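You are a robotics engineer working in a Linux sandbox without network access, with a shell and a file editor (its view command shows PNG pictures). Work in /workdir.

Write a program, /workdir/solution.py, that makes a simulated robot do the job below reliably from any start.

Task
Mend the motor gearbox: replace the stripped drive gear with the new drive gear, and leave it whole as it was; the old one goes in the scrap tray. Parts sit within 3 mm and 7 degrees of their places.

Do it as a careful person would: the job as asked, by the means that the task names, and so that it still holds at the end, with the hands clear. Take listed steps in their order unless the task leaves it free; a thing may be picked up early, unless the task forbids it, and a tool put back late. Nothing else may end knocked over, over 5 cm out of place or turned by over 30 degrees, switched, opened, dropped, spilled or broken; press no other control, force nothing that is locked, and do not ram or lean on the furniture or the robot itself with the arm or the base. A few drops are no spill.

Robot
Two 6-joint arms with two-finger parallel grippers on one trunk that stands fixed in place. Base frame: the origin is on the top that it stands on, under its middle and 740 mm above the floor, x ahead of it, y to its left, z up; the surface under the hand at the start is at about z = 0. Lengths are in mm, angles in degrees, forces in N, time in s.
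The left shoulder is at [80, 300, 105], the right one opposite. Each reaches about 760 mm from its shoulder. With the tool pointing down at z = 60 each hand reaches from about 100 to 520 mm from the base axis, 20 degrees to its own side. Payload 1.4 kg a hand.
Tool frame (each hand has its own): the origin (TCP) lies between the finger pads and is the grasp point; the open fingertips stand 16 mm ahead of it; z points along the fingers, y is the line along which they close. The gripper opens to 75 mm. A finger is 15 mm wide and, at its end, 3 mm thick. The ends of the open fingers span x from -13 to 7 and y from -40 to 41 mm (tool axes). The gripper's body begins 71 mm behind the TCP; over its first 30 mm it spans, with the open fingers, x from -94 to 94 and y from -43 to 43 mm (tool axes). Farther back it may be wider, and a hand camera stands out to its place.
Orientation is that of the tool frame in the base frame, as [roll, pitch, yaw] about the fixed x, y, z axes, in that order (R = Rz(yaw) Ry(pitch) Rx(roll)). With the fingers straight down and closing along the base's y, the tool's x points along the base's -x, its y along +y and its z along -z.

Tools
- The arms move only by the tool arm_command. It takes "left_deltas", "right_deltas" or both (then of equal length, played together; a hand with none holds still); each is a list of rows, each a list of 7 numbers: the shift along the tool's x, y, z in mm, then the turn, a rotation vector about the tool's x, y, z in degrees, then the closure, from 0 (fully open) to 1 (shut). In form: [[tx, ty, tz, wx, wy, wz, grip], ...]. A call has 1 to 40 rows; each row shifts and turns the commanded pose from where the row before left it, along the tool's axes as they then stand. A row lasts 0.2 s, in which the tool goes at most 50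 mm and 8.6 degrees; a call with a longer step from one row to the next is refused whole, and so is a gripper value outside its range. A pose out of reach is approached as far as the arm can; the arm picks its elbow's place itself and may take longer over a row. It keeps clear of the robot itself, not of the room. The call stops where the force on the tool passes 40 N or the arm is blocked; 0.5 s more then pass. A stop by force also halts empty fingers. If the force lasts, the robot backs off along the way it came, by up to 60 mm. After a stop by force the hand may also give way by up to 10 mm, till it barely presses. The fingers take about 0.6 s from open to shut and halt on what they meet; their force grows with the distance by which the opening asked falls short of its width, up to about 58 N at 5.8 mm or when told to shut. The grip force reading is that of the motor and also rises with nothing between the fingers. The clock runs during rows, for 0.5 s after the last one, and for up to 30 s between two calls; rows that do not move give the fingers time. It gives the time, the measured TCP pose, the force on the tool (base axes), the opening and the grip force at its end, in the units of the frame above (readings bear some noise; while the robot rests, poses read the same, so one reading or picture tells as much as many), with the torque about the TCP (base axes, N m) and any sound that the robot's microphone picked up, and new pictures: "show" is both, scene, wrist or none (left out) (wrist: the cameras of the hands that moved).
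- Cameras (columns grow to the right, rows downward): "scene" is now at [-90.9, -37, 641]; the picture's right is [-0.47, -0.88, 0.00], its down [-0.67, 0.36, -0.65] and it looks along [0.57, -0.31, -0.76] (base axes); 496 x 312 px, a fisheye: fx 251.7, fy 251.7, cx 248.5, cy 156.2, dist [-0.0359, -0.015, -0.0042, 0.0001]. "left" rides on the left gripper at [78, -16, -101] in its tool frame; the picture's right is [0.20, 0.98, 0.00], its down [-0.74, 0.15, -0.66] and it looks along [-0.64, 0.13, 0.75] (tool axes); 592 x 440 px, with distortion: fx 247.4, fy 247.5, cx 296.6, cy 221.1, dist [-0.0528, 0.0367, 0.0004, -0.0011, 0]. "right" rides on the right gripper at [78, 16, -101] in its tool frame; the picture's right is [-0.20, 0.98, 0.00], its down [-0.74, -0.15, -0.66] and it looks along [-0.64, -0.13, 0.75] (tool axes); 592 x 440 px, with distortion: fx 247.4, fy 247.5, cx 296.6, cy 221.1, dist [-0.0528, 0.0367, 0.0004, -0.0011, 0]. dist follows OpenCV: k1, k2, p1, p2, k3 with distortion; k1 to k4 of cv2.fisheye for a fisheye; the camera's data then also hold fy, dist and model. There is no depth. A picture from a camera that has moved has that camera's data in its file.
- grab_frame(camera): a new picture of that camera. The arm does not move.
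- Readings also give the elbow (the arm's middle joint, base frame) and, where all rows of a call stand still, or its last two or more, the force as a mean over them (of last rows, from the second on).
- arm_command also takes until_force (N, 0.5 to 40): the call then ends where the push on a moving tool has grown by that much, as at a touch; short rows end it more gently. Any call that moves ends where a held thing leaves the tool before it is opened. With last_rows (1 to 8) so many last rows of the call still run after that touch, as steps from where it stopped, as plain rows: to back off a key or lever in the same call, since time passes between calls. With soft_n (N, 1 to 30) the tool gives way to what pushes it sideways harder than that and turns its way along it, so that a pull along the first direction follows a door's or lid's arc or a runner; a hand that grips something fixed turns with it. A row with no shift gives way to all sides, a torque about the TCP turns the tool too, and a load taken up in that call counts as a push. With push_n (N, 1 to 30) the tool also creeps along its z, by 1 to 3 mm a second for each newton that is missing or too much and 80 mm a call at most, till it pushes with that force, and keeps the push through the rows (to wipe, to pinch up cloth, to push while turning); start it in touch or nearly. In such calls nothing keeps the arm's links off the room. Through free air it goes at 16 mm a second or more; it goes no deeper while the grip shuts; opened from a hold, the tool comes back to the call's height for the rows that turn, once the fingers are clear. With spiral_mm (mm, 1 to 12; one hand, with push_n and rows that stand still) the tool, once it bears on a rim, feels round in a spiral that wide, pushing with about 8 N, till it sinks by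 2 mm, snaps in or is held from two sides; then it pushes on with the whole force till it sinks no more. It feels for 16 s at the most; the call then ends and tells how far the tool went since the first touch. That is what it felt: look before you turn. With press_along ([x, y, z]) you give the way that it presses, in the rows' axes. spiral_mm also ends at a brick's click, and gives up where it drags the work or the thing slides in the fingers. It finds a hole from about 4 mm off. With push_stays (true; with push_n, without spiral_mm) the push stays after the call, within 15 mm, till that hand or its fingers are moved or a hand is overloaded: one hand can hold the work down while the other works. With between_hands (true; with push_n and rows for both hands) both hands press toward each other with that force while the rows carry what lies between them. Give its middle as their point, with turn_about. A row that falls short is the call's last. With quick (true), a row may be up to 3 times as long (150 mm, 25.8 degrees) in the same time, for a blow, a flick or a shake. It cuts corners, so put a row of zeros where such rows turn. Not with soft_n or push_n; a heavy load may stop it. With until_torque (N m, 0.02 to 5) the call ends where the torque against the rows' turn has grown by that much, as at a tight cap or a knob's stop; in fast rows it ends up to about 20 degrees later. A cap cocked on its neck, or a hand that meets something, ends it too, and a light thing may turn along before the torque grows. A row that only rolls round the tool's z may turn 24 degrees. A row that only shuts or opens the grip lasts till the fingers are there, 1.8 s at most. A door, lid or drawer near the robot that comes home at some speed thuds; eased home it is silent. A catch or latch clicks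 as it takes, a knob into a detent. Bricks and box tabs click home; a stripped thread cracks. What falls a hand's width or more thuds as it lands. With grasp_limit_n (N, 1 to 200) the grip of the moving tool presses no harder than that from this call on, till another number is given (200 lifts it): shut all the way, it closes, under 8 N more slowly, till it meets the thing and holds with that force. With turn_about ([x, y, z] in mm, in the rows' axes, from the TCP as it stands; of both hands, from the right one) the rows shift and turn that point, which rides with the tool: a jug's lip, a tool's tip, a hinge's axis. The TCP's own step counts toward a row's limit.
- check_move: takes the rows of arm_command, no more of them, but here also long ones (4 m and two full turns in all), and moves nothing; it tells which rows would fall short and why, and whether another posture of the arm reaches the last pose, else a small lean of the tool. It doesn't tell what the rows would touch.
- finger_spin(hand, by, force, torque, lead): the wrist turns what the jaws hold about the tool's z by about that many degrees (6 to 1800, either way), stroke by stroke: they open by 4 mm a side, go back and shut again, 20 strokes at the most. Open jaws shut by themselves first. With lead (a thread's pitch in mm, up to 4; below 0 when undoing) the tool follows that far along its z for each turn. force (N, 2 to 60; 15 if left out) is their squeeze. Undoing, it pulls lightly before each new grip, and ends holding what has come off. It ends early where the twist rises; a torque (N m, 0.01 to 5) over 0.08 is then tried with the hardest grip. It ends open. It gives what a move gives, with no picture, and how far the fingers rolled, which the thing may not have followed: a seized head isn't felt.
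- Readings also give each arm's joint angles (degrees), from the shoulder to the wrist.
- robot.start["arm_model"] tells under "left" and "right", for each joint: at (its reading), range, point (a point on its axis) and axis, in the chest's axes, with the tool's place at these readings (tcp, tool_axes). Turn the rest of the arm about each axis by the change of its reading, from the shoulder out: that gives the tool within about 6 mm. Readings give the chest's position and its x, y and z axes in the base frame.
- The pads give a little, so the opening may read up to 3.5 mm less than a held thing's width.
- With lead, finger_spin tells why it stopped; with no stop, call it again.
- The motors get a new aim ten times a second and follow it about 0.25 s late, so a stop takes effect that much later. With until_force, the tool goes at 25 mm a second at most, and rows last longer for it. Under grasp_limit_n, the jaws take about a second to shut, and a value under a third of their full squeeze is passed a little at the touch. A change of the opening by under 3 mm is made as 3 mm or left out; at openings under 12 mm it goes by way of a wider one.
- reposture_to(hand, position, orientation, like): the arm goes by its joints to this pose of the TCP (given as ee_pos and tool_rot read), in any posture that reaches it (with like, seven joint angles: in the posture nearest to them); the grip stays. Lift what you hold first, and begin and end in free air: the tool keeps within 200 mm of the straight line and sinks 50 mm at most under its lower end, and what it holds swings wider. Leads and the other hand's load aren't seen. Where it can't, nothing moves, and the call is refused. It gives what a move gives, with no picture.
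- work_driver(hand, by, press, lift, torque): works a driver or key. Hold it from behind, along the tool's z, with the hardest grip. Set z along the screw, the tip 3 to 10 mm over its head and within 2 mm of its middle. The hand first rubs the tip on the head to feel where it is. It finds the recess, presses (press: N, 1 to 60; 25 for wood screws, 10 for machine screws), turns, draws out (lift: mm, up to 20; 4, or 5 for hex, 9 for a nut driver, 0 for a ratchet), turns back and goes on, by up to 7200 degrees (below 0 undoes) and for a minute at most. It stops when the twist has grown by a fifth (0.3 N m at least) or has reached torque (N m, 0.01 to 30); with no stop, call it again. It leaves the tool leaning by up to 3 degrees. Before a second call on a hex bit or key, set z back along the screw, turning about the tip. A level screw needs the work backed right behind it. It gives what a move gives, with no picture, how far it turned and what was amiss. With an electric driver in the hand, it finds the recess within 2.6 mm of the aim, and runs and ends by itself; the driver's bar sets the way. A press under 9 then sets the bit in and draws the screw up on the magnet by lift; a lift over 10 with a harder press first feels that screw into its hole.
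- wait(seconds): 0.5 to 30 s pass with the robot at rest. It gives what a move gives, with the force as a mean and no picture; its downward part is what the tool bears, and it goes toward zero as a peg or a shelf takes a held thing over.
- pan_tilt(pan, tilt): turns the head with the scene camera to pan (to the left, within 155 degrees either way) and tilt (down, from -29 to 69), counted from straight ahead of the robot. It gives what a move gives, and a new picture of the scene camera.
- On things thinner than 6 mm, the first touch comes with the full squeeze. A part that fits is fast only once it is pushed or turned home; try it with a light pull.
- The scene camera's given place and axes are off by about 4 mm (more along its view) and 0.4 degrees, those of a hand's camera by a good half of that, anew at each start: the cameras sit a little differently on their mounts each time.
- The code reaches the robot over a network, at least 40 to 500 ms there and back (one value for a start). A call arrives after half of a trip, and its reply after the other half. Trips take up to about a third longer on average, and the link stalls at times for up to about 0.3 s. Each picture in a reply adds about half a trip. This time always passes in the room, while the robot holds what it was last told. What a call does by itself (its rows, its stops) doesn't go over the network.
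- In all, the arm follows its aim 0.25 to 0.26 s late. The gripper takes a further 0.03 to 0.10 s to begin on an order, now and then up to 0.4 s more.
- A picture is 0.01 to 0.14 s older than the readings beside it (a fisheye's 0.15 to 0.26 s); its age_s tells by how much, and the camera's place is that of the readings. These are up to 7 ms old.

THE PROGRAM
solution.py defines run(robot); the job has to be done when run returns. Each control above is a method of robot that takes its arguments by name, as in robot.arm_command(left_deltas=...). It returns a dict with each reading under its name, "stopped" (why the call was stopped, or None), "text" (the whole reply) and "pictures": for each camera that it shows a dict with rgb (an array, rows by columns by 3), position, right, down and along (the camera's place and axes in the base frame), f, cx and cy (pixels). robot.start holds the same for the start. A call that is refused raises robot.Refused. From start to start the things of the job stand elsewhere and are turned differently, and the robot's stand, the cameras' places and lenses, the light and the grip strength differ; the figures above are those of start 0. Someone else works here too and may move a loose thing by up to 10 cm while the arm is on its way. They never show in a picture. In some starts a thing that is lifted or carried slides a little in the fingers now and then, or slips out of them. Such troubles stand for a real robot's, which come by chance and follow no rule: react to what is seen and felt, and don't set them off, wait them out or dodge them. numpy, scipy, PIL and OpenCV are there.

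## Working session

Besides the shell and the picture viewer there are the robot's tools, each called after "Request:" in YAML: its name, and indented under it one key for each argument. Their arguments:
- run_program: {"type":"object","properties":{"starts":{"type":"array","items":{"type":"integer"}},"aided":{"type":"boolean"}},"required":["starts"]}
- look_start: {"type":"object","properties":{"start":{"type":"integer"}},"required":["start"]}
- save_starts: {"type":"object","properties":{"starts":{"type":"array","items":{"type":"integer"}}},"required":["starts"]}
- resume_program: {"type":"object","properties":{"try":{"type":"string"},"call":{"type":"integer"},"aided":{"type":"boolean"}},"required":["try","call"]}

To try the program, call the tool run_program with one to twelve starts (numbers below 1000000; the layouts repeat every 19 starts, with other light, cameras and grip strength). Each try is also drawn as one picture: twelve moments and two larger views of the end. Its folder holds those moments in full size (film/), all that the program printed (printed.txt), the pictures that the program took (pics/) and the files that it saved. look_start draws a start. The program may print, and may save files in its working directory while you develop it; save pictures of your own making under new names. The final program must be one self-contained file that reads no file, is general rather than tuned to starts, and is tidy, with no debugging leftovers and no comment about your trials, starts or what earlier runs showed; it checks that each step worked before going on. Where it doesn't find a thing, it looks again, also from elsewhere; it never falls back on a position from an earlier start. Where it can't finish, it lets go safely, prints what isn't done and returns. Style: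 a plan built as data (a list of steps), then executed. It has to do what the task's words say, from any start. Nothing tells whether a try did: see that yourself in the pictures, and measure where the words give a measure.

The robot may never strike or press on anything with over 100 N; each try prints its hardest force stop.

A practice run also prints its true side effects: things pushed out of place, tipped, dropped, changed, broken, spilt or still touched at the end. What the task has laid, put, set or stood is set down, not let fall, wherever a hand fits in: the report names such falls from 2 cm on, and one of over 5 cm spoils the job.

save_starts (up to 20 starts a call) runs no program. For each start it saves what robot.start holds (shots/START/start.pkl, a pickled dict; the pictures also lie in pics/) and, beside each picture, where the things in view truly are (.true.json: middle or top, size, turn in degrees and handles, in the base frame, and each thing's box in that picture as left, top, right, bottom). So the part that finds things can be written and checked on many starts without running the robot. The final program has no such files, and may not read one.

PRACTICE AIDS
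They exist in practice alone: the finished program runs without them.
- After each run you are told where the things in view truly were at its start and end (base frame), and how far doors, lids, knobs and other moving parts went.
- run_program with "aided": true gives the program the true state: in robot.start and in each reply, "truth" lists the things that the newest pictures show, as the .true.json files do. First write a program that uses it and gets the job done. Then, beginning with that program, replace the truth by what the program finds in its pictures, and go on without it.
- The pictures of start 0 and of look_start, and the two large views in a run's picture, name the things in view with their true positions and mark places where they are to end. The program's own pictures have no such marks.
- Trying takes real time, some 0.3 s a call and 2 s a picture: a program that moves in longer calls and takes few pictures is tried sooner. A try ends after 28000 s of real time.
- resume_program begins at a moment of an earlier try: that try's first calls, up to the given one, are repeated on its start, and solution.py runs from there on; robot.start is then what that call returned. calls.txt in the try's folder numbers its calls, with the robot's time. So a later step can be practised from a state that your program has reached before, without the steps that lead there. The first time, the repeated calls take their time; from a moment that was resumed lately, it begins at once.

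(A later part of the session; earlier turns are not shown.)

```bash
cd /workdir; cat src/a_head.py src/b_shape.py src/c_models.py
```

```text
from dataclasses import dataclass
from functools import cache, partial
from itertools import islice, product

import cv2
import numpy as np
from scipy.linalg import block_diag
from scipy.spatial import ConvexHull
from scipy.spatial.distance import cdist
from scipy.spatial.transform import Rotation


# ----------------------------------------------------------------------------- frames

UP = np.array([0.0, 0.0, 1.0])


def turn(vector):
    """The rotation matrix of a rotation vector in degrees."""
    return cv2.Rodrigues(np.radians(np.asarray(vector, float)))[0]


def turn_of(rotation):
    """The rotation vector, in degrees, of a rotation matrix."""
    return Rotation.from_matrix(rotation).as_rotvec(degrees=True)


def frame(place=(0, 0, 0), rotation=None):
    pose = np.eye(4)
    pose[:3, 3] = place
    if rotation is not None:
        pose[:3, :3] = rotation
    return pose


def upright(x, y, yaw=0.0, z=0.0):
    return frame((x, y, z), turn((0, 0, yaw)))


def inverse(pose):
    return frame(-pose[:3, :3].T @ pose[:3, 3], pose[:3, :3].T)


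def carry(pose, points):
    return np.asarray(points, float) @ pose[:3, :3].T + pose[:3, 3]


def nudge(six):
    """The frame of a shift (mm) and a turn (degrees)."""
    return frame(six[:3], turn(six[3:]))


def shifted(pose, by):
    return frame(pose[:3, 3] + by, pose[:3, :3])


def above(pose, height):
    return shifted(pose, UP * height)


def gap_between(pose, other):
    """The shift (mm) and the turn (degrees), in base axes, that take `pose` to `other`."""
    return np.r_[other[:3, 3] - pose[:3, 3], turn_of(other[:3, :3] @ pose[:3, :3].T)]


def apart(pose, other):
    return np.linalg.norm(other[:3, 3] - pose[:3, 3])


def span(pose, other):
    """How far apart two poses are, a degree counting as 6 mm."""
    gap = gap_between(pose, other)
    return max(np.linalg.norm(gap[:3]), 6 * np.linalg.norm(gap[3:]), 1e-6)


def toward(pose, other, share):
    gap = share * gap_between(pose, other)
    return frame(pose[:3, 3] + gap[:3], turn(gap[3:]) @ pose[:3, :3])


def heading(vector):
    return float(np.degrees(np.arctan2(vector[1], vector[0])))


def bearing(angle):
    return np.array([np.cos(np.radians(angle)), np.sin(np.radians(angle)), 0.0])


def wrap(angle, period=360.0):
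    return (angle + period / 2) % period - period / 2


def lean_of(pose):
    """The angle, in degrees, between a frame's z and the upright."""
    return float(np.degrees(np.arccos(np.clip(pose[2, 2], -1, 1))))


def dot(vectors, others):
    return np.einsum("...i,...i", vectors, others)


def unit(vectors):
    return vectors / np.maximum(np.linalg.norm(vectors, axis=-1, keepdims=True), 1e-9)


def tool_axes(course, pitch):
    """Fingers that close level and point `pitch` degrees below the heading `course`."""
    return turn((0, 0, course)) @ turn((0, 90 + pitch, 0))


def course_of(tool):
    return heading(tool[:3, 1]) - 90


# ----------------------------------------------------------------------------- shapes

def tone(rgb):
    """Log brightness, warmth and greenness: their steps outlast a change of light."""
    log = np.log(np.asarray(rgb, np.float32) + 20)
    red, green, blue = log[..., 0], log[..., 1], log[..., 2]
    return np.stack([0.2 * red + 0.3 * green + 0.1 * blue, red - blue,
                     1.5 * (green - 0.5 * (red + blue))], axis=-1)


COLOURS = {  # a face that looks up, a face that looks sideways
    "table": ((134, 134, 138), (134, 134, 138)),
    "iron": ((85, 85, 92), (47, 48, 52)),
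    "black": ((62, 62, 64), (35, 35, 37)),
    "blue": ((66, 67, 73), (50, 50, 55)),
    "orange": ((205, 98, 60), (174, 80, 48)),
    "copper": ((175, 85, 38), (140, 60, 20)),
    "zinc": ((163, 164, 161), (110, 107, 102)),
    "steel": ((170, 167, 161), (98, 94, 88)),
    "brass": ((180, 148, 66), (112, 88, 38)),
    "seal": ((77, 110, 172), (77, 110, 172)),
    "rust": ((106, 74, 53), (52, 34, 22)),
    "teeth": ((143, 138, 131), (110, 108, 105)),
    "slate": ((72, 75, 86), (52, 53, 59)),
    "shade": ((76, 75, 72), (68, 67, 64)),
    "bush": ((115, 65, 12), (115, 65, 12)),
    "pine": ((200, 166, 117), (115, 90, 58)),
    "oak": ((190, 142, 94), (125, 81, 42)),
    "red": ((143, 40, 36), (117, 32, 32)),
    "paper": ((215, 213, 208), (205, 203, 198)),
    "hole": ((43, 35, 28), (43, 35, 28)),
}
TONES = {name: tone(faces) for name, faces in COLOURS.items()}


class Solid:
    """An upright prism whose outline is a rectangle (half sides a, b) grown by r.

    `edges` names those worth looking for: t(op), f(oot), s(ides). A `hollow` one is open at the top.
    """

    def __init__(self, colour, z0, z1, r, x=0.0, y=0.0, a=0.0, b=0.0, edges="tfs", hollow=False):
        self.colour, self.edges, self.hollow = colour, edges, hollow
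        self.z0, self.z1, self.r = z0, z1, r
        self.centre, self.half = np.array([x, y], float), np.array([a, b], float)
        angles = np.radians(np.arange(0, 360, 10 if r > 3 else 45))
        normals = np.c_[np.cos(angles), np.sin(angles), 0 * angles]
        reach = normals[:, :2] @ self.centre + np.abs(normals[:, :2]) @ self.half + r - 0.25
        self.planes = np.vstack([[0, 0, 1, -z1], [0, 0, -1, z0], np.c_[normals, -reach]])
        self.middle = np.array([x, y, (z0 + z1) / 2])
        self.bound = np.hypot(np.hypot(a, b) + r, (z1 - z0) / 2) + 1
        self.rim, runs = self.outline()
        self.lines = [(np.c_[self.rim, np.full(len(runs), z)], np.c_[runs, np.zeros(len(runs))])
                      for kind, z in (("t", z1), ("f", z0)) if kind in edges]

    def outline(self):
        """The middles and the runs of short pieces round the outline."""
        step = np.clip((self.r + self.half.max()) / 10, 1.0, 5.0)
        signs = np.array([(1, 1), (-1, 1), (-1, -1), (1, -1), (1, 1)])
        knots = []
        for k in range(4):
            angles = np.linspace(k, k + 1, 2 + int(self.r * np.pi / 2 / step)) * np.pi / 2
            arc = signs[k] * self.half + self.r * np.c_[np.cos(angles), np.sin(angles)]
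            side = (signs[k + 1] - signs[k]) * self.half
            count = int(np.ceil(np.linalg.norm(side) / step))
            knots += [*arc[:-1], *(arc[-1] + side * i / count for i in range(count))]
        runs = np.roll(knots, -1, axis=0) - knots
        return self.centre + knots + runs / 2, runs

    def samples(self, eye):
        """For each edge seen from `eye`, the middles and the runs of its pieces."""
        if "s" not in self.edges:
            return self.lines
        rays, ahead = self.rim - eye[:2], self.centre - eye[:2]
        aside = np.arctan2(rays @ (-ahead[1], ahead[0]), rays @ ahead)
        count = max(2, int((self.z1 - self.z0) / 2))
        runs = np.tile(UP * (self.z1 - self.z0) / count, (count, 1))
        return self.lines + [((*widest, self.z0) + runs.cumsum(axis=0) - runs / 2, runs)
                             for widest in self.rim[[aside.argmin(), aside.argmax()]]]

    def distance(self, points):
        beyond = np.abs(points[:, :2] - self.centre) - self.half
        aside = np.linalg.norm(np.maximum(beyond, 0), axis=1) + np.minimum(beyond.max(axis=1), 0) - self.r
        over = np.maximum(self.z0 - points[:, 2], points[:, 2] - self.z1)
        aside = np.abs(aside) if self.hollow else aside
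        return np.hypot(np.maximum(aside, 0), np.maximum(over, 0)) + np.minimum(np.maximum(aside, over), 0)


def block(colour, z0, z1, length, width, bevel=0.5, **more):
    return Solid(colour, z0, z1, bevel, a=length / 2 - bevel, b=width / 2 - bevel, **more)


def patch(colour, z, r, **more):
    """A round mark or the mouth of a hole: on a top face or, at a height of nought or less, on the foot."""
    if z <= 0:
        return Solid(colour, z - 0.02, z + 0.1, r, **{"edges": "f", **more})
    return Solid(colour, z - 0.1, z + 0.02, r, **{"edges": "t", **more})


def marks(height, *rings):
    """Rings (colour, radius), the widest first, that are alike on both faces of a part."""
    return [patch(colour, z, r) for i, (colour, r) in enumerate(rings) for z in (-0.02 * i, height + 0.02 * i)]


def entry(planes, eye, rays, hollow=False):
    """Where rays from `eye` meet a convex body (inf if never), and by which plane they enter it."""
    slope = planes[:, :3] @ rays.T + 1e-12
    at = -(planes[:, :3] @ eye + planes[:, 3])[:, None] / slope
    inward = np.where(slope < 0, at, -np.inf)
    first, last = inward.max(axis=0), np.where(slope > 0, at, np.inf).min(axis=0)
    plane = inward.argmax(axis=0)
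    return np.where((first < last) & (last > 0), np.where(hollow & (plane == 0), last, first), np.inf), plane


SPINDLE, MOTOR = -13.0, 13.0
SHAPES = {
    "case": [block("iron", 0, 14.8, 131.7, 109.7, 1.5, edges="t"),
             Solid("iron", 14.8, 25, 26.3, x=SPINDLE, edges="f"),
             Solid("orange", 25, 52, 19, x=SPINDLE, edges=""),
             Solid("orange", 52, 61.5, 27.9, a=13.1, edges="ts"),
             Solid("zinc", 61.6, 66, 24.5, a=13, edges="", hollow=True),
             patch("bush", 61.7, 5.3, x=MOTOR),
             Solid("steel", 62, 68, 8, x=SPINDLE, edges=""),
             Solid("steel", 68, 102, 5, x=SPINDLE, edges="s")],
    "cover": [Solid("zinc", 0, 47.5, 28.1, a=13), patch("hole", 47.5, 5.8, x=MOTOR), patch("shade", 0, 25.3, a=13)],
    "coil": [Solid("black", 0, 5.1, 25.8), Solid("copper", 5.1, 8.4, 24, edges=""),
             Solid("black", 8.4, 44, 25.8, edges="tf"), Solid("blue", 10.5, 41.5, 27.3, edges="s"),
             Solid("copper", 44, 47.5, 24, edges=""), Solid("black", 47.5, 52, 25.8), *marks(52, ("hole", 19.5))],
    "armature": [Solid("steel", 0, 6, 2.4, edges=""), Solid("steel", 6, 27, 3.85, edges="s"),
                 Solid("steel", 27, 54.2, 4.9, edges="s"), Solid("black", 54.2, 61.2, 16.9, edges="fs"),
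                 Solid("copper", 65.3, 71.3, 15, edges="f"), Solid("blue", 71.3, 104.5, 17.3),
                 Solid("copper", 104.5, 112, 15, edges=""), Solid("copper", 112, 125.1, 10.9, edges="ts"),
                 Solid("steel", 125.1, 137.5, 3.9, edges="s")],
    "bearing": [Solid("steel", 0, 7.8, 12.6, edges="fs"), *marks(7.8, ("seal", 11), ("steel", 7.4), ("hole", 5.3))],
    "ratchet": [Solid("slate", 0, 7.5, 16.1), patch("teeth", 7.5, 16.1, edges=""), patch("blue", 7.52, 8.75),
                patch("hole", 0, 5.3)],
    "spacer": [Solid("brass", 0, 7.2, 10.1), *marks(7.2, ("hole", 5.2))],
    "old gear": [Solid("rust", 0, 10, 21.4), *marks(10, ("hole", 5.45))],
    "new gear": [Solid("steel", 0, 10, 21.4), *marks(10, ("hole", 5.3))],
    "board": [block("pine", 0, 9, 270.2, 230, edges="t"), block("oak", 9, 24.4, 270.2, 7.7, y=111.2),
              *(Solid("oak", 9, 21, 13, x=x, y=-80, edges="") for x in (-94, -31, 31, 94))],
    "rest": [block("oak", 9, 64.5, 29.3, 29.3), patch("hole", 64.5, 5.65)],
    "spares": [block("pine", 0, 9, 90, 90, edges="t"), block("oak", 9, 24.4, 90, 7.6, y=41.3),
               Solid("oak", 9, 17, 13, y=-5, edges="")],
    "tray": [block("red", 4, 28, 109.2, 109.2, 12, edges="t", hollow=True)],
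    "easel": [block("paper", 0, 2, 420, 4, edges="")],
    "leaflet": [block("paper", -2, 0, 420, 110, y=55, edges="t"), block("paper", -2, 0, 420, 190, y=202, edges="")],
}
FIXTURES = ("case", "board", "spares", "tray")
TABLE = (0, 640), (-480, 700)  # the part of it, along x and y, on which things are looked for
OFF_LIMITS = [Solid("iron", 0, 92, 1, a=49, b=330), Solid("iron", 0, 600, 84, x=-77),  # the robot's trunk and feet
              *(Solid("iron", 0, 150, 60, x=68, y=y) for y in (300, -300)),
              Solid("paper", 0, 900, 1, y=-600, a=900, b=120)]  # and the wall to its right
PARKED_ARM = Solid("iron", 200, 600, 75, x=-130, a=120)  # about the point on the table under its tool


@dataclass(frozen=True)
class Grip:
    width: float
    toe: float  # the height of the fingertips over the face that the part rests on
    along: float = 0.0  # and their distance from its foot


@dataclass(frozen=True)
class Stance:
    """A way in which a part rests on a level face, and how it is gripped then."""
    grips: tuple  # the best first
    pitches: tuple  # of the fingers, the best first
    period: int = 0  # the turn about the upright after which it looks the same; nought if it is round
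    tipped: tuple = (0, 0, 0)  # its turn from upright
    foot: tuple = (0, 0, 0)  # the point of it that lies on that face

    def pose(self):
        return frame(rotation=turn(self.tipped)) @ frame(-np.array(self.foot))


RING_PITCHES, FALLEN_PITCHES = (80, 72, 64, 58, 88), (75, 60, 90, 50, 44, 105)


def lying(width, level, *grips, period=180):
    """The stance of a round part on its side, gripped at this level of its axis or else by the further grips."""
    return Stance((Grip(width, width / 2 - 7), *grips), FALLEN_PITCHES, period, (0, 90, 0), (width / 2, 0, level))


def ring(width, height):
    return Stance((Grip(width, height - 5.5), Grip(width, height - 3.5)), RING_PITCHES), lying(width, height / 2)


STANCES = {  # the first of each is upright
    "coil": (Stance((Grip(54.3, 20), Grip(54.3, 30)), (56, 52)), lying(54.3, 24)),
    "armature": (Stance((Grip(34.1, 76),), (60, 56, 52)),
                 lying(34.1, 80, Grip(34.1, 13, 16), Grip(21.5, 12, 38), Grip(9.5, 12, -38), period=360)),
    "cover": (Stance((Grip(55.5, 10), Grip(55.5, 29), Grip(55.5, 24, 11), Grip(55.5, 24, -11)), (75, 82, 68, 88, 60), 180),
              Stance((Grip(55.5, 32),), FALLEN_PITCHES, 180, (180, 0, 0), (0, 0, 47.5)),
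              *(Stance(tuple(Grip(47.5, 36, along) for along in (0, 20, -20)), FALLEN_PITCHES, 180,
                       (90 * side, 0, 0), (0, -28.1 * side, 23.75)) for side in (1, -1))),
    "bearing": ring(25.5, 8.2),
    "ratchet": (*ring(31.5, 7.5), Stance((Grip(31.5, 2),), RING_PITCHES, 0, (180, 0, 0), (0, 0, 7.5))),
    "spacer": ring(19.7, 7.2),
    "old gear": ring(42.3, 7.5),
    "new gear": ring(42.3, 7.5),
}
WEIGHTS = {"coil": 4.0, "armature": 2.5, "cover": 1.4, "bearing": 0.2, "ratchet": 0.4, "spacer": 0.15,
           "old gear": 0.9, "new gear": 0.9}
ONE_WAY_UP = ("armature", "cover", "ratchet")


def footing(name, pose):
    """The stance that is nearest to a part's pose, and the frame of that stance's foot."""
    return max(((stance, pose @ inverse(stance.pose())) for stance in STANCES[name]), key=lambda pair: pair[1][2, 2])


@dataclass(frozen=True)
class Socket:
    """The place of a part's foot on another thing, and the heights at which to stop on the way down to it."""
    place: tuple
    stops: tuple  # the first is just over the mouth; the others are just over or just past a narrow spot
    snaps: bool = False


ON_SPINDLE = (106.5, 98)
SOCKETS = {
    ("coil", "case"): Socket((MOTOR, 0, 110), (198, 172, 155, 121)),
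    ("armature", "case"): Socket((MOTOR, 0, 56), (114, 100, 86, 78, 66)),
    ("cover", "case"): Socket((0, 0, 62), (107, 82, 70), snaps=True),
    ("bearing", "case"): Socket((SPINDLE, 0, 95), ON_SPINDLE),
    ("ratchet", "case"): Socket((SPINDLE, 0, 86), ON_SPINDLE),
    ("spacer", "case"): Socket((SPINDLE, 0, 78), ON_SPINDLE),
    ("old gear", "case"): Socket((SPINDLE, 0, 68), ON_SPINDLE),
    ("new gear", "case"): Socket((SPINDLE, 0, 68), ON_SPINDLE),
    ("armature", "rest"): Socket((0, 0, 10.6), (68.5, 54, 41, 33)),
    ("new gear", "spares"): Socket((0, -5, 17), (32,)),
}
FLOORS = {"board": (9, 135, 107), "spares": (9, 45, 37), "tray": (4, 48, 48),  # height, half length, half width
          "case": (14.8, 66, 55)}
```

```bash
cd /workdir; cat src/d_view.py src/e_belief.py
```

```text
# ----------------------------------------------------------------------------- pictures

class View:
    """One picture with its lens and its camera's pose; `blinds` are convex bodies that hide what lies behind them."""

    def __init__(self, picture, eye, blinds=()):
        self.eye = eye
        self.focal = np.array([picture["f"], picture["fy"]])
        self.centre = np.array([picture["cx"], picture["cy"]]) - 0.5
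        self.dist = np.asarray(picture["dist"], float)
        self.fisheye = picture["model"] == "fisheye"
        self.blinds, self.scene = list(blinds), []
        rgb = np.asarray(picture["rgb"], np.float32)
        self.size = np.array(rgb.shape[1::-1])
        self.smooth = cv2.GaussianBlur(rgb, (0, 0), 0.6)
        self.tones = {}

    def tone(self, blur):
        if blur not in self.tones:
            self.tones[blur] = cv2.GaussianBlur(tone(self.smooth), (0, 0), blur)
        return self.tones[blur]

    def project(self, points):
        k = self.dist
        if self.fisheye:
            radius = np.maximum(np.hypot(points[..., 0], points[..., 1]), 1e-9)
            angle = np.arctan2(radius, points[..., 2])
            flat = points[..., :2] * (angle * np.polyval([*k[::-1], 1], angle ** 2) / radius)[..., None]
        else:
            x, y = (np.clip(points[..., i] / np.maximum(points[..., 2], 1.0), -2, 2) for i in (0, 1))
            r2 = x * x + y * y
            gain = 1 + r2 * (k[0] + r2 * (k[1] + r2 * k[4]))
            flat = np.stack([x * gain + 2 * k[2] * x * y + k[3] * (r2 + 2 * x * x),
                             y * gain + 2 * k[3] * x * y + k[2] * (r2 + 2 * y * y)], axis=-1)
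        return self.centre + self.focal * flat

    def inside(self, pixels, margin=5):
        return ((pixels > margin) & (pixels < self.size - 1 - margin)).all(axis=-1)

    def hides(self, points):
        """Which of these points in the camera's frame lie behind a blind?"""
        hidden = np.zeros(len(points), bool)
        for planes in self.blinds:
            hidden |= entry(planes, np.zeros(3), points)[0] < 1
        return hidden

    @staticmethod
    def read(image, pixels):
        return cv2.remap(image, np.ascontiguousarray(pixels, np.float32), None, cv2.INTER_LINEAR,
                         borderMode=cv2.BORDER_REPLICATE)


def cast(rays, shapes, poses, up):
    """The distance and the tone of the first solid that each ray meets."""
    depth = np.full(len(rays), np.inf)
    tones = np.tile(TONES["table"][0], (len(rays), 1))
    for solids, pose in zip(shapes, poses):
        eye, local = inverse(pose)[:3, 3], rays @ pose[:3, :3]
        for solid in solids:
            ahead = solid.middle - eye
            near = np.flatnonzero(local @ ahead > np.sqrt(max(ahead @ ahead - solid.bound ** 2, 0)))
            if len(near):
                at, plane = entry(solid.planes, eye, local[near], solid.hollow)
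                nearer = at < depth[near]
                depth[near[nearer]] = at[nearer]
                lit = np.clip(solid.planes[plane[nearer], :3] @ (up @ pose[:3, :3]), 0, 1)
                tones[near[nearer]] = np.c_[lit, 1 - lit] @ TONES[solid.colour]
    return depth, tones


class Edges:
    """Pieces of edge in the camera's frame, each with the step of tone expected across it."""

    def __init__(self, view, points, runs, steps, body, line):
        self.points, self.step, self.body, self.line = points, steps, body, line
        self.pixels = view.project(points)
        self.slopes = np.stack([view.project(points + axis) - self.pixels for axis in 0.1 * np.eye(3)],
                               axis=-1) / 0.1
        along = np.einsum("nij,nj->ni", self.slopes, runs)
        self.normal = unit(along[:, ::-1] * (-1, 1))
        self.length = np.linalg.norm(along, axis=1)

    def motion(self, twists):
        """Pixels moved for a unit of each parameter, given each body's (shift, turn) for it."""
        twist = twists[self.body]
        moved = twist[:, :, :3] + np.cross(twist[:, :, 3:], self.points[:, None])
        return self.slopes @ moved.transpose(0, 2, 1)

    def likeness(self, view, moves, gap, chosen=slice(None)):
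        """How like the expected steps of tone those in the picture are, from -1 to 1."""
        image, pixels = view.tone(gap / 2), (self.pixels[chosen] + moves).astype(np.float32)
        aside, step = (gap * self.normal[chosen]).astype(np.float32), self.step[chosen].astype(np.float32)
        seen = view.read(image, pixels + aside) - view.read(image, pixels - aside)
        return 2 * dot(seen, step) / (dot(seen, seen) + dot(step, step) + 0.01)

    def match(self, view, spread):
        """For each piece, the offset along its normal to the likeliest edge, and its worth."""
        offsets = np.arange(-np.ceil(2.5 * spread) - 2, np.ceil(2.5 * spread) + 2.1, 0.5)
        line = self.pixels[:, None] + offsets[None, :, None] * self.normal[:, None]
        along = (self.normal[:, ::-1] * (1, -1))[:, None]
        profile = sum(view.read(view.smooth, line + s * along) for s in (-1, 0, 1)) / 3
        strength = np.linalg.norm(profile[:, 3:-1] - profile[:, 1:-3], axis=-1)
        before, peak, after = strength[:, :-2], strength[:, 1:-1], strength[:, 2:]
        tones = tone(profile)
        seen, step = tones[:, 6:] - tones[:, :-6], self.step[:, None]
        agree = dot(seen, step) / np.sqrt((dot(seen, seen) + 0.003) * (dot(step, step) + 0.003))
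        sure = np.clip(np.linalg.norm(step, axis=-1) / 0.3, 0, 1)
        worth = (1 - sure) * 0.6 + sure * np.clip(agree, 0, 1) ** 2
        worth = worth * peak ** 2 / (peak ** 2 + 100) * ((peak >= before) & (peak > after))
        best = (worth * np.exp(-0.5 * (offsets[3:-3] / spread) ** 2)).argmax(axis=1)
        at = np.arange(len(best)), best
        bend = np.minimum(before[at] - 2 * peak[at] + after[at], -1e-6)
        return offsets[3:-3][best] + 0.25 * np.clip((before[at] - after[at]) / bend, -1, 1), worth[at]


def pieces(shapes, poses):
    """All pieces of edge of the shapes: their middles, runs, bodies and lines."""
    points, runs, bodies = [], [], []
    for body, (solids, pose) in enumerate(zip(shapes, poses)):
        eye = inverse(pose)[:3, 3]
        for solid in solids:
            for middles, steps in solid.samples(eye):
                points.append(carry(pose, middles))
                runs.append(steps @ pose[:3, :3].T)
                bodies.append(body)
    lines = np.repeat(np.arange(len(runs)), [len(steps) for steps in runs])
    return np.vstack(points), np.vstack(runs), np.array(bodies)[lines], lines


def sight(view, shapes, poses, first=None):
    """The edges that the shapes, or the `first` few of them, would show at these poses in the camera's frame."""
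    points, runs, body, line = pieces(shapes[:first], poses)
    strides = np.clip(2.5 * np.linalg.norm(points, axis=1) // (np.linalg.norm(runs, axis=1) * view.focal[0]), 1, 8)
    runs = runs * strides[:, None]
    kept = np.flatnonzero((np.arange(len(runs)) % strides == 0) & (points[:, 2] > 20) & view.inside(view.project(points)))
    rays, distance = unit(points[kept]), np.linalg.norm(points[kept], axis=1)
    aside = unit(np.cross(rays, runs[kept])) * 1.3 / view.focal[0]
    depths, tones = cast(unit(np.vstack([rays, rays + aside, rays - aside])), shapes, poses, view.eye[2, :3])
    depths, tones = depths.reshape(3, -1), tones.reshape(3, -1, 3)
    clear = (depths[0] > distance - 1.2) & (depths[1:].max(axis=0) > distance - 3) & ~view.hides(points[kept])
    kept = kept[clear]
    return Edges(view, points[kept], runs[kept], (tones[1] - tones[2])[clear], body[kept], line[kept])


def twists_of(place, values):
    """Each body's motion in the camera's frame for a unit of each parameter."""
    backs = np.array([inverse(pose) for pose in place(values)])
    change = np.array([place(values + step) for step in 0.01 * np.eye(len(values))]) @ backs - np.eye(4)
    return change[:, :, (0, 1, 2, 2, 0, 1), (3, 3, 3, 1, 2, 0)].transpose(1, 0, 2) / 0.01


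def search(view, see, place, mean, cov, rng):
    """The likeliest parameters within the whole doubt `cov`, by narrowing random trials."""
    values, spread, weigh = mean, cov, np.linalg.inv(cov)
    edges = None
    for gap in (6, 6, 4, 4, 3, 2, 2):
        if edges is None:
            edges = see(place(values))
            weight = edges.length * np.clip(np.linalg.norm(edges.step, axis=1), 0, 0.5)
            if weight.sum() < 5:
                break
            chosen = rng.choice(len(weight), 250, p=weight / weight.sum())
            motion = edges.motion(twists_of(place, values))[chosen].reshape(-1, len(mean))
            seen = motion.T @ motion / len(chosen)
        if np.sqrt((seen * spread).sum()) < max(gap / 3, 1.5):
            continue
        trials = rng.standard_normal((1200, len(mean))) @ np.linalg.cholesky(spread).T
        trials[0] = 0
        moves = (trials @ motion.T).reshape(len(trials), -1, 2)
        off = values + trials - mean
        score = edges.likeness(view, moves, gap, chosen).mean(axis=1) - 0.003 * ((off @ weigh) * off).sum(axis=1)
        best = trials[np.argsort(-score)[:40]]
        step = best[:6].mean(axis=0)
        scatter = ((best - step) @ seen * (best - step)).sum(axis=1).mean()
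        values, edges = values + step, None
        spread = np.linalg.inv(weigh + seen * 6 / max(scatter, 0.5 * gap ** 2))
    return values


@dataclass
class Fit:
    values: np.ndarray
    cov: np.ndarray
    shown: np.ndarray  # for each body, the pixels of edge that it should show
    found: np.ndarray  # and the share of them that the picture bears out
    weakest: tuple  # these two for all bodies together, across the direction in which they are least

    def score(self):
        return self.shown @ (self.found - 0.3)


def refine(view, see, place, mean, cov, values, spreads=(3, 2, 1.3, 1, 0.8)):
    """Settles the parameters on the picture's edges, as a Kalman update of (mean, cov)."""
    weigh, twists = np.linalg.inv(cov), twists_of(place, values)
    for spread in spreads:
        edges = see(place(values))
        if len(edges.body) < 10:
            return Fit(mean, cov, np.zeros(len(twists)), np.zeros(len(twists)), (0, 0))
        offset, worth = edges.match(view, spread)
        slope = np.einsum("ni,nik->nk", edges.normal, edges.motion(twists))
        share = edges.length / (4 + np.bincount(edges.line, edges.length)[edges.line] / 12)
        change = np.zeros(len(values))
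        for _ in range(4):
            miss = offset - slope @ change
            weight = share * worth / (1 + (miss / (0.7 * spread)) ** 2) ** 2 / 0.5 ** 2
            gain = weigh + slope.T @ (slope * weight[:, None])
            change = np.linalg.solve(gain, slope.T @ (weight * offset) + weigh @ (mean - values))
        values = values + change
    clear = edges.length * np.clip(np.linalg.norm(edges.step, axis=1) / 0.3, 0.1, 1)
    met = clear * (np.abs(miss) < 1.0) * (worth > 0.25)
    shown, found = (np.bincount(edges.body, lengths, len(twists)) for lengths in (clear, met))
    facing = 2 * (edges.normal @ np.array([bearing(angle)[:2] for angle in range(0, 180, 30)]).T) ** 2
    weakest = (clear @ facing).min(), (met @ facing / (clear @ facing + 1)).min()
    return Fit(values, np.linalg.inv(gain), shown, found / np.maximum(shown, 1), weakest)


# ----------------------------------------------------------------------------- belief

class Belief:
    """Blocks of corrections to the arms and to the things' places, with their joint covariance."""

    def __init__(self):
        self.mean, self.cov = np.zeros(0), np.zeros((0, 0))

    def add(self, doubt):
        self.mean = np.r_[self.mean, np.zeros(len(doubt))]
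        self.cov = block_diag(self.cov, np.diag(np.square(doubt, dtype=float)))
        return np.arange(len(self.mean) - len(doubt), len(self.mean))

    def blur(self, block, doubt):
        self.cov[block, block] += np.square(doubt)

    def fade(self, block, keep, doubt):
        """Keeps the share `keep` of what was learnt about a block that strays by `doubt`."""
        keep = np.broadcast_to(keep, len(block))
        self.mean[block] *= keep
        self.cov[block] *= keep[:, None]
        self.cov[:, block] *= keep
        self.blur(block, np.sqrt(1 - keep ** 2) * doubt)

    def part(self, chosen):
        return self.mean[chosen], self.cov[np.ix_(chosen, chosen)]

    def learn(self, chosen, mean, cov):
        """Takes in a better estimate of the chosen entries."""
        old_mean, old_cov = self.part(chosen)
        gain = np.linalg.solve(old_cov, self.cov[chosen]).T
        self.mean = self.mean + gain @ (mean - old_mean)
        self.cov = self.cov + gain @ (cov - old_cov) @ gain.T
        self.cov = (self.cov + self.cov.T) / 2

    def observe(self, slopes, seen, doubt):
        """Takes in measurements that are linear in the state."""
        gain = np.linalg.solve(slopes @ self.cov @ slopes.T + np.diag(np.square(doubt)), slopes @ self.cov).T
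        self.mean = self.mean + gain @ (seen - slopes @ self.mean)
        self.cov = self.cov - gain @ slopes @ self.cov


def flat(shift, yaw=0.0):
    """The doubt about a thing that stands on a level face."""
    return np.maximum((shift, shift, 0.05, 0.02, 0.02, yaw), 0.02)


class Thing:
    """A rigid thing at the place `seat` on its parent: another thing, a hand, or None for the table."""

    def __init__(self, name, belief):
        self.name, self.shape, self.belief = name, SHAPES[name], belief
        self.block = belief.add(np.ones(6))
        self.parent, self.seat, self.doubt, self.pivot = None, None, None, None
        self.last_seen, self.strayed = None, False
        self.height = max(solid.z1 for solid in self.shape)
        self.outline = np.vstack([np.c_[rim, np.full(len(rim), z)] for solid in self.shape for z in (solid.z0, solid.z1)
                                  for rim in [solid.rim[::1 + len(solid.rim) // 16]]])
        self.radius = np.linalg.norm(self.outline[:, :2], axis=1).max()
        self.middle = frame((MOTOR if name == "case" else 0, 0, self.height / 2))

    def put(self, parent, seat, doubt, pivot=frame()):
        """Sets its place anew, with a doubt that is given along and about the axes of `pivot`."""
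        self.parent, self.seat, self.doubt, self.pivot = parent, seat, np.asarray(doubt, float), pivot
        self.belief.fade(self.block, 0.0, self.doubt)

    def lose(self):
        if self.known():
            self.last_seen, self.strayed = self.pose(), True
            self.put(None, None, self.doubt)

    def pose(self, state=None):
        state = self.belief.mean if state is None else state
        local = self.seat @ self.pivot @ nudge(state[self.block]) @ inverse(self.pivot)
        return local if self.parent is None else self.parent.pose(state) @ local

    def seat_on(self, carrier):
        """Its pose in the frame of a thing that it rides on."""
        local = self.seat @ self.pivot @ nudge(self.belief.mean[self.block]) @ inverse(self.pivot)
        return local if self.parent is carrier else self.parent.seat_on(carrier) @ local

    def centre(self, pose):
        return (pose @ self.middle)[:3, 3]

    def turned(self, pose, by):
        """A pose of it, turned about its middle and in its own axes."""
        return pose @ self.middle @ frame(rotation=turn(by)) @ inverse(self.middle)

    def blocks(self):
        """The entries of the belief that its pose depends on."""
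        return self.block if self.parent is None else np.r_[self.block, self.parent.blocks()]

    def loose(self):
        """Does it lie free on a face, where a nudge may shift it?"""
        return self.name not in ("rest", "leaflet") and not isinstance(self.parent, Arm) and not socket_of(self, self.parent)

    def known(self):
        return all(thing.seat is not None for thing in self.lineage())

    def lineage(self):
        """The things that it rides on, from the table up, and itself."""
        return (self.parent.lineage() if isinstance(self.parent, Thing) else []) + [self]


def socket_of(part, parent):
    return SOCKETS.get((part.name, parent.name)) if isinstance(parent, Thing) else None


def pose_of(parent):
    return np.eye(4) if parent is None else parent.pose()
```

```bash
cd /workdir; cat src/f_arm.py src/g_bench.py
```

```text
# ----------------------------------------------------------------------------- arms

class Mishap(Exception):
    """Something did not go as planned; another try may succeed."""


class Stuck(Exception):
    """The job cannot go on."""


FINGER = np.array([(-50.9, 2.2, -35), (-17.8, 0, 2.2), (-5.3, 0, 16), (5.1, 0, 16),  # its outline, y from the pad
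                   (5.7, 2.6, 16.2), (5.9, 7.4, -11.4), (6.1, 20.5, -43)])
FINGERTIP = -5.3, 5.7  # its ends along the tool's x
FINGER_HULLS = (np.array([(-17.8, 0, 2.2), (-5.3, 0, 16), (5.7, 0, 16), (5.7, 2.6, 16.2), (-5.3, 2.6, 16),
                          (5.9, 7.4, -11.4), (5.9, 0, -11.4), (-30, 0, -11.4), (-30, 3, -11.4)]),
                np.array([(5.9, 7.4, -11.4), (5.9, 0, -11.4), (-30, 0, -11.4), (-30, 3, -11.4),
                          (6.3, 26, -56), (6.3, 0, -56), (-66, 0, -56), (-66, 6, -56)]))
PALM = np.array([(x, y, z) for x in (-70, 14) for y in (-70, 70) for z in (-140, -50)], float)
FINGER_BALLS = np.array([(4, 1.5, 14.5, 4.5), (-4, 1.5, 14.5, 4.5), (2, 3, 2, 7), (-14, 2, 2, 6),
                         (1, 5, -14, 10), (-13, 4, -14, 9), (-28, 3, -14, 8), (-4, 10, -35, 16), (-25, 8, -35, 14),
                         (-45, 4, -35, 12), (-4, 13, -60, 20), (-28, 12, -60, 19), (-52, 11, -57, 19),
                         (-74, 10, -62, 18), (-92, 10, -66, 16)])
BODY_BALLS = np.array([*((x, y, -82, 24) for x in (-80, -54, -28, -2) for y in (-28, 0, 28)),
                       (-44, 0, -125, 45), (-50, 0, -175, 55), (25, 0, -110, 20), (50, 0, -106, 22)])
WRIST = (-45, 0, -165)  # in the tool's frame
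FULL_WIDTH = 75.0
JOINTS = [0, 1, 3, 4, 5, 6]
OFFSET_DOUBT = (0.6, 0.7, 0.7, 2.5, 2.2, 2.2)  # degrees between the motors' readings and the links
SLACK_DOUBT = np.array((0.18, 0.12, 0.15, 0.2, 0.2, 0.2))  # and the part of that which comes and goes
SLACK_TRAVEL = np.array((0.6, 15, 15, 15, 1, 1))  # degrees of a joint's motion in which its slack changes
FRICTION = (0.16, 0.41, 0.5, 0.38, 0.25, 0.25)  # degrees by which a joint trails its command
SMALL_TIPS = np.arange(0, 8, 0.5)  # degrees by which a pose may be missed at the end of a joint's range
STIFFNESS = np.array((80, 80, 80, 10, 10, 10))  # N m a radian


class Arm:
    """One arm: where its tool truly is, and how to get it to a true pose in spite of its soft joints."""

    def __init__(self, robot, side, belief):
        self.robot, self.side, self.belief = robot, side, belief
        model, chest = robot.start["arm_model"][side], np.array(robot.start["chest position"])
        self.rest, self.limits = np.array(model["at"])[JOINTS], np.array(model["range"])[JOINTS]
        self.points, self.axes = np.array(model["point"])[JOINTS] + chest, unit(np.array(model["axis"])[JOINTS])
        self.tip = frame(model["tcp"] + chest, Rotation.from_matrix(np.array(model["tool_axes"]).T).as_matrix())
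        self.outward = 1 if side == "left" else -1
        self.mount = frame((78, -16 * self.outward, -99.5), turn((0, 0, 90 - 11.72 * self.outward)) @ turn((-41.05, 0, 0)))
        self.offsets, self.shift = belief.add(OFFSET_DOUBT), belief.add((3, 3, 3))
        self.tilt, self.reach, self.slack = belief.add((0.6, 0.6)), belief.add((1, 1, 1)), belief.add(SLACK_DOUBT)
        self.servo = Belief()
        self.friction, self.droop, self.load = (self.servo.add(doubt) for doubt in ([0.1] * 6, [0.15] * 6, [0.0]))
        self.servo.mean[self.friction] = FRICTION
        self.joints, self.opening = None, FULL_WIDTH
        self.held, self.held_width, self.spread = None, 0.0, FULL_WIDTH  # and the opening that lets it go
        self.offers, self.snapped = False, False
        self.note(robot.start)
        self.aim = self.reading
        self.lever = self.chain(self.joints)[1][:3]

    def chain(self, joints):
        """The tool's pose at these joint angles, and its motion for a degree of each."""
        pose, points, axes = np.eye(4), np.empty((6, 3)), np.empty((6, 3))
        for i, (point, axis) in enumerate(zip(self.points, self.axes)):
            points[i], axes[i] = pose[:3, :3] @ point + pose[:3, 3], pose[:3, :3] @ axis
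            rotation = turn(axis * (joints[i] - self.rest[i]))
            pose = pose @ frame(point - rotation @ point, rotation)
        pose = pose @ self.tip
        return pose, np.vstack([np.radians(np.cross(axes, pose[:3, 3] - points)).T, axes.T])

    def solve(self, pose, joints):
        """The joint angles of a pose, from near `joints`; None where there are none."""
        scale = np.array((1, 1, 1, 3, 3, 3))
        for _ in range(25):
            reached, motion = self.chain(joints)
            miss, motion = scale * gap_between(reached, pose), scale[:, None] * motion
            if np.linalg.norm(miss) < 0.01:
                return joints
            step = np.linalg.solve(motion.T @ motion + 0.003 * np.eye(6), motion.T @ miss)
            joints = joints + step * min(1, 25 / np.abs(step).max())
        return None

    def errors(self, state):
        """What takes the readings to the truth: joint offsets, a frame before the arm and one after it."""
        tilt = nudge(np.r_[0, 0, 0, state[self.tilt], 0])
        foot = frame(self.tip[:3, 3] + state[self.shift] - self.lever @ state[self.offsets])
        return state[self.offsets] + state[self.slack], foot @ tilt @ frame(-self.tip[:3, 3]), frame(state[self.reach])

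    def pose(self, state=None, joints=None):
        offsets, before, after = self.errors(self.belief.mean if state is None else state)
        return before @ self.chain((self.joints if joints is None else joints) + offsets)[0] @ after

    def blocks(self):
        return np.r_[self.offsets, self.shift, self.tilt, self.reach, self.slack]

    def joints_for(self, pose, near=None, margin=1.0, tips=(0,)):
        """The readings at which the tool truly has this pose, tipped outward by the first of `tips` that will do."""
        course = self.polar(pose[:3, 3])[0]
        if near is None:
            swing = self.polar(carry(pose, WRIST))[0]
            wrist = turn((0, 0, -swing)) @ pose[:3, :3] @ tool_axes(0, 90).T
            pitch, yaw, roll = Rotation.from_matrix(wrist).as_euler("YXZ", degrees=True)
            near = np.array((0, 15, 100, 65 + pitch, 90, 0)) + self.outward * np.array((-swing, 0, 0, 0, yaw, roll))
        offsets, before, after = self.errors(self.belief.mean)
        for tip in tips:
            tipped = frame(pose[:3, 3], turn(-tip * bearing(course + 90)) @ pose[:3, :3])
            joints = self.solve(inverse(before) @ tipped @ inverse(after), near + offsets)
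            if joints is not None and (np.abs(joints - offsets - self.limits.mean(axis=1))
                                       < np.ptp(self.limits, axis=1) / 2 - margin).all():
                return joints - offsets
        return None

    def polar(self, point):
        """A point's heading from the arm's foot, and its distance."""
        away = point[:2] - self.points[0, :2]
        return heading(away), float(np.linalg.norm(away))

    def note(self, reply):
        side, before = self.side, self.joints
        self.reading = frame(reply[f"{side}_ee_pos"],
                             Rotation.from_euler("xyz", reply[f"{side}_tool_rot"], degrees=True).as_matrix())
        rough = np.array(reply[f"{side}_joint angles"])[JOINTS]
        fine = self.solve(self.reading, rough)
        self.joints = rough if fine is None else fine
        self.width, self.force = reply[f"{side}_grip_width"], np.array(reply[f"{side}_contact_force"])
        self.picture = reply["pictures"].get(side)
        self.snapped |= "snap" in reply["text"]
        if before is not None:
            self.belief.fade(self.slack, 0.97 * np.exp(-np.abs(self.joints - before) / SLACK_TRAVEL), SLACK_DOUBT)

    def send(self, aims, look):
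        """Plays commanded poses, one to a row."""
        closure = float(np.clip(1 - self.opening / FULL_WIDTH, 0, 1))
        for first in range(0, len(aims), 40):
            poses = [self.aim, *aims[first:first + 40]]
            steps = (inverse(before) @ after for before, after in zip(poses, poses[1:]))
            rows = [[*step[:3, 3].tolist(), *turn_of(step[:3, :3]).tolist(), closure] for step in steps]
            try:
                reply = self.robot.arm_command(**{f"{self.side}_deltas": rows},
                                               show="wrist" if look and first + 40 >= len(aims) else "none")
            except self.robot.Refused as refusal:
                raise Mishap(f"a move of the {self.side} hand was refused: {refusal}") from refusal
            self.note(reply)
            stopped = reply["stopped"] or "out of reach" in reply["text"] and "out of reach"
            self.aim = self.reading if stopped else poses[-1]
            if self.slipped():
                raise Mishap(f"the {self.held.name} slipped from the fingers")
            if stopped:
                raise Mishap(f"the {self.side} hand halted: {stopped}")

    def slipped(self):
        return self.held is not None and abs(self.width - self.held_width) > 3.5

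    def bear(self, weight):
        """From now on the hand bears about this weight."""
        self.servo.fade(self.load, 0.0, 0.2 * weight)
        self.servo.mean[self.load] = weight

    def lead(self, joints, lean):
        """How far each joint's command must lead it, for a unit of each of the servo's figures."""
        give = self.chain(joints)[1][2] * np.degrees(np.degrees(1e-3)) / STIFFNESS
        return np.c_[np.diag(lean), np.eye(6), give]

    def command(self, joints, lean, press=0.0):
        lead = self.lead(joints, lean)
        return joints + lead @ self.servo.mean - lead[:, -1] * press

    def through(self, poses):
        """The joint angles from here through these true poses."""
        path = [self.joints]
        for pose in poses:
            path.append(self.joints_for(pose, path[-1], tips=SMALL_TIPS))
            if path[-1] is None:
                raise Mishap(f"the {self.side} hand cannot reach {pose[:3, 3].round()}")

    def play(self, rows, press=None, look=True):
        """Goes through joint angles, one to a row, pressing down by `press` newtons in each."""
        aims, lean, start = [], np.zeros(6), self.joints
        for before, joints, push in zip([start, *rows], rows, np.broadcast_to(0 if press is None else press, len(rows))):
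            lean = np.clip(lean + (joints - before) / 0.1, -1, 1)
            aims.append(self.chain(self.command(joints, lean, push))[0])
        self.send(aims, look)
        if press is None:
            self.servo.blur(self.droop, 0.06 + 0.015 * np.minimum(np.abs(rows[-1] - start), 10))
            self.servo.observe(self.lead(rows[-1], lean), self.command(rows[-1], lean) - self.joints,
                               np.where(np.abs(lean) > 0.9, 0.13, 0.5))

    def follow(self, path, pace=35.0, press=None, look=True):
        """Follows a path of joint angles, easing in and out; it ends pressing down by `press` newtons."""
        poses = [self.chain(joints)[0] for joints in path]
        ends = np.cumsum([0, *(span(a, b) for a, b in zip(poses, poses[1:]))])
        marks = [0.0]
        while marks[-1] < ends[-1]:
            done, left = marks[-1], ends[-1] - marks[-1]
            marks.append(done + min(pace, 5 + 0.8 * done, 1.2 + 0.45 * left))
        if press:
            press, marks = np.r_[np.zeros(len(marks) - 1), press / 2, press], marks + 2 * marks[-1:]
        self.play(np.array([np.interp(marks[1:], ends, column) for column in path.T]).T, press, look)

    def go(self, goal, **options):
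        """Takes the tool straight to a true pose."""
        start = self.pose()
        shares = np.linspace(0, 1, 2 + int(span(start, goal) / 8))[1:]
        self.follow(self.through([toward(start, goal, share) for share in shares]), **options)

    def balls(self, width):
        """Balls that hold the hand with some room to spare: their middles in the tool's frame, and their radii."""
        fingers = [(FINGER_BALLS + (0, width / 2, 0, 0)) * (1, side, 1, 1) for side in (1, -1)]
        return np.vstack([*fingers, BODY_BALLS, (*carry(self.mount, (0, 0, -12)), 27)])

    def grip(self, width, look=True):
        """Lets the joints go slack where they are, then opens or shuts the fingers."""
        self.opening = width
        self.send([self.chain(self.command(self.joints, np.zeros(6)))[0]] * 4, look)

    def snap(self):
        """A picture from where the hand now rests."""
        if self.picture is None:
            self.picture = self.robot.grab_frame(camera=self.side)["pictures"][self.side]
        return self.picture

    def blinds(self, width, back):
        """The fingers and the palm as convex bodies; `back` takes the tool's frame to a camera's."""
        hulls = [(hull + (0, width / 2, 0)) * (1, side, 1) for hull in FINGER_HULLS for side in (1, -1)]
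        return [ConvexHull(carry(back, hull)).equations - (0, 0, 0, 1.2) for hull in [*hulls, PALM]]

    def view(self):
        return View(self.snap(), self.eye(), self.blinds(self.width, inverse(self.mount)))

    def eye(self, state=None):
        return self.pose(state) @ self.mount

    def find_mount(self, rng):
        """Finds how the camera sits on the hand from the outline of the open fingers."""
        view, points, runs, lines = View(self.snap(), self.eye()), [], [], []
        for side in (1, -1):
            corners = (FINGER + (0, self.width / 2, 0)) * (1, side, 1)
            for start, end in zip(corners, corners[1:]):
                count = 2 + int(np.linalg.norm(end - start) / 3)
                points += [start + (end - start) * (i + 0.5) / count for i in range(count)]
                runs += [(start - end) * side / count] * count
                lines += [len(lines)] * count
        steps, lines = np.tile((0.5, 0, 0), (len(lines), 1)), np.array(lines)

        def see(poses):
            return Edges(view, carry(poses[0], points), runs @ poses[0][:3, :3].T, steps, 0 * lines, lines)

        def place(values):
            return [inverse(self.mount @ nudge(values))]

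        mean, cov = np.zeros(6), np.diag((2.5, 2.5, 2.5, 0.25, 0.25, 0.25)) ** 2
        fit = max((refine(view, see, place, mean, cov, search(view, see, place, mean, cov, rng)) for _ in range(2)),
                  key=lambda fit: fit.found[0])
        if fit.found[0] > 0.65:
            self.mount = self.mount @ nudge(fit.values)
        return fit.found[0] > 0.65


class Head:
    """The scene camera."""
    held = None

    def __init__(self, robot, belief):
        self.robot, self.belief, self.picture = robot, belief, robot.start["pictures"]["scene"]
        self.block = belief.add((4, 4, 6, 0.4, 0.4, 0.4))

    def aim_at(self, point):
        away = np.asarray(point) - self.picture["position"]
        tilt = np.degrees(np.arctan2(-away[2], np.hypot(*away[:2])))
        self.picture = self.robot.pan_tilt(pan=heading(away), tilt=float(min(tilt, 68)))["pictures"]["scene"]
        self.picture = self.robot.grab_frame(camera="scene")["pictures"]["scene"]

    def blocks(self):
        return self.block

    def eye(self, state=None):
        axes = Rotation.from_matrix(np.array([self.picture[key] for key in ("right", "down", "along")]).T)
        state = self.belief.mean if state is None else state
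        return frame(self.picture["position"], axes.as_matrix()) @ nudge(state[self.block])

    def view(self):
        return View(self.picture, self.eye())



# ----------------------------------------------------------------------------- the bench as it is seen

ENOUGH = 40  # pixels of edge from which a thing can be judged
SURE = 0.45  # the share of them that must be borne out for a new place to be believed
FAINT = 0.3  # the share below which a thing is left out of a fit
GONE = 0.12  # and the share below which it has gone from its place
NUDGES = [(SURE, flat(6, 4), 0.1)]  # a share below which a wider doubt is tried, that doubt, and the gain that it must bring
SLIDES = [(0.7, (4, 0.5, 4, 5, 5, 1), 0.15), (FAINT, (10, 1, 10, 12, 12, 3), 0.25)]


class Lost(Mishap):
    """A thing is not where it was believed to be."""

    def __init__(self, thing):
        super().__init__(f"the {thing.name} is not where it was")
        self.thing = thing


class Bench:
    """The arms, the head and the things, kept up to date by every picture."""

    def __init__(self, robot):
        self.belief, self.rng = Belief(), np.random.default_rng(0)
        self.arms = [Arm(robot, side, self.belief) for side in ("left", "right")]
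        self.head = Head(robot, self.belief)
        self.things = things = {name: Thing(name, self.belief) for name in SHAPES}
        self.seen = {}
        things["rest"].put(things["board"], frame((7.7, 62.3, 0)), flat(2))
        things["leaflet"].put(things["easel"], frame(UP * 2, turn((62, 0, 0))), flat(0.1))
        for name in STANCES:
            self.mount(things[name], things["spares" if name == "new gear" else "case"])

    def mount(self, part, parent):
        """Takes a part to be in its socket."""
        doubt = {"armature": (0.3, 0.3, 0.1, 0.5, 0.5, 0.02), "cover": flat(0.4, 0.7), "coil": flat(1.2)}
        part.put(parent, frame(SOCKETS[part.name, parent.name].place), doubt.get(part.name, flat(0.4)))

    def known(self):
        return [thing for thing in self.things.values() if thing.known()]

    def other(self, arm):
        return self.arms[arm is self.arms[0]]

    def nearest(self, point):
        return sorted(self.arms, key=lambda arm: arm.polar(point)[1])

    def sockets(self, part):
        """The things that have a socket for a part, each with the part's pose in it."""
        parents = (thing for thing in self.known() if socket_of(part, thing))
        return {parent: parent.pose() @ frame(socket_of(part, parent).place) for parent in parents}

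    def obstacles(self):
        """The things at rest with their poses; a missing part counts as being in each of its sockets."""
        for thing in self.things.values():
            if thing.seat is None:
                yield from ((thing, pose) for pose in self.sockets(thing).values())
            elif thing.known() and not isinstance(thing.parent, Arm):
                yield thing, thing.pose()

    def floors(self, points):
        """For each point, the thing over whose floor it is (None for the table), and that floor's height."""
        under, heights = np.full(len(points), None), np.zeros(len(points))
        for name, (height, *half) in FLOORS.items():
            thing = self.things[name]
            if thing.known():
                on = (np.abs(carry(inverse(thing.pose()), points)[:, :2]) < half).all(axis=1)
                under[on], heights[on] = thing, height
        return under, heights

    def adopt(self, thing, pose):
        """Takes a missing thing to be at the pose that a search has found."""
        if thing.name not in STANCES:
            return thing.put(None, upright(*pose[:2, 3], heading(pose[:3, 0])), flat(8, 6))
        outward = bearing(self.nearest(pose[:3, 3])[0].polar(pose[:3, 3])[0])
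        if thing.name not in ONE_WAY_UP and pose[:3, 2] @ (UP - 0.4 * outward) < 0:
            pose = thing.turned(pose, (180, 0, 0))
        is_round = not STANCES[thing.name][0].period
        for parent, place in self.sockets(thing).items():
            gap = gap_between(place, pose)
            if np.linalg.norm(gap[:3]) < 3.5 and (lean_of(pose) if is_round else np.linalg.norm(gap[3:])) < 7:
                return self.mount(thing, parent)
        if is_round:
            pose = thing.turned(pose, UP * heading(-pose[2, :2]))
        stance, foot = footing(thing.name, pose)
        height, doubt = self.floors(foot[None, :3, 3])[1][0], (3, 3, 2, 4, 4, 4 * bool(stance.period) + 0.02)
        if lean_of(foot) < 7 and foot[2, 3] < height + 3:
            foot, doubt = upright(*foot[:2, 3], heading(foot[:3, 0]), height), flat(3, 4 * bool(stance.period))
        return thing.put(None, foot @ stance.pose(), doubt, inverse(stance.pose()))

    def in_view(self, view):
        back = inverse(view.eye)
        outlines = {thing: carry(back @ thing.pose(), thing.outline) for thing in self.known()}
        return [thing for thing, points in outlines.items()
                if (view.inside(view.project(points), -30) & (points[:, 2] > 20)).any()]

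    def fit(self, camera, view, things):
        """Fits the camera's and the things' places to a picture, within their doubts."""
        chosen = np.unique(np.concatenate([camera.blocks(), *(thing.blocks() for thing in things)]))
        shapes = [thing.shape for thing in things]

        def place(values):
            state = self.belief.mean.copy()
            state[chosen] = values
            back = inverse(camera.eye(state))
            return [back @ thing.pose(state) for thing in things]

        def see(poses):
            return sight(view, shapes, poses)

        mean, cov = self.belief.part(chosen)
        return chosen, refine(view, see, place, mean, cov, search(view, see, place, mean, cov, self.rng))

    def correct(self, camera, view, things, slides):
        """Corrects the belief by a picture, allowing for things that were nudged and, if it `slides`, for the held one."""
        chosen, fit = self.fit(camera, view, things)
        freed = set()
        for i in np.argsort(-fit.shown):
            thing = things[i]
            for below, doubt, gain in NUDGES if thing.loose() else SLIDES * (slides and isinstance(thing.parent, Arm)):
                if fit.shown[i] > ENOUGH and fit.found[i] < below:
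                    cov = self.belief.cov.copy()
                    self.belief.blur(thing.block, doubt)
                    other = self.fit(camera, view, things)[1]
                    if other.found[i] > max(fit.found[i] + gain, SURE) and other.score() > fit.score():
                        fit = other
                        freed.add(thing)
                    else:
                        self.belief.cov = cov
        self.seen = {thing: found for thing, shown, found in zip(things, fit.shown, fit.found) if shown > ENOUGH}
        present = [thing for thing in things if self.seen.get(thing, 1) > FAINT]
        if present and len(present) < len(things):
            chosen, fit = self.fit(camera, view, present)
        if present and fit.found @ fit.shown > SURE * fit.shown.sum():
            self.belief.learn(chosen, fit.values, fit.cov)
            for part in freed & {arm.held for arm in self.arms}:
                part.put(part.parent, part.seat_on(part.parent), part.doubt, part.pivot)

    def look(self, camera, slides=True):
        """Learns from a camera's newest picture, and gives it with the things that are known to be in it."""
        view, self.seen = camera.view(), {}
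        if camera.held:
            camera.held.put(camera, camera.held.seat, camera.held.doubt, camera.held.pivot)
        for arm in self.arms:
            if arm.offers and arm is not camera:
                view.blinds += arm.blinds(arm.width, inverse(view.eye) @ arm.pose())
        things = [thing for thing in self.in_view(view) if thing.lineage()[0].name != "easel"]
        if things:
            self.correct(camera, view, things, slides)
        view.eye = camera.eye()
        view.scene = [(thing.shape, inverse(view.eye) @ thing.pose()) for thing in self.in_view(view)]
        return view
```

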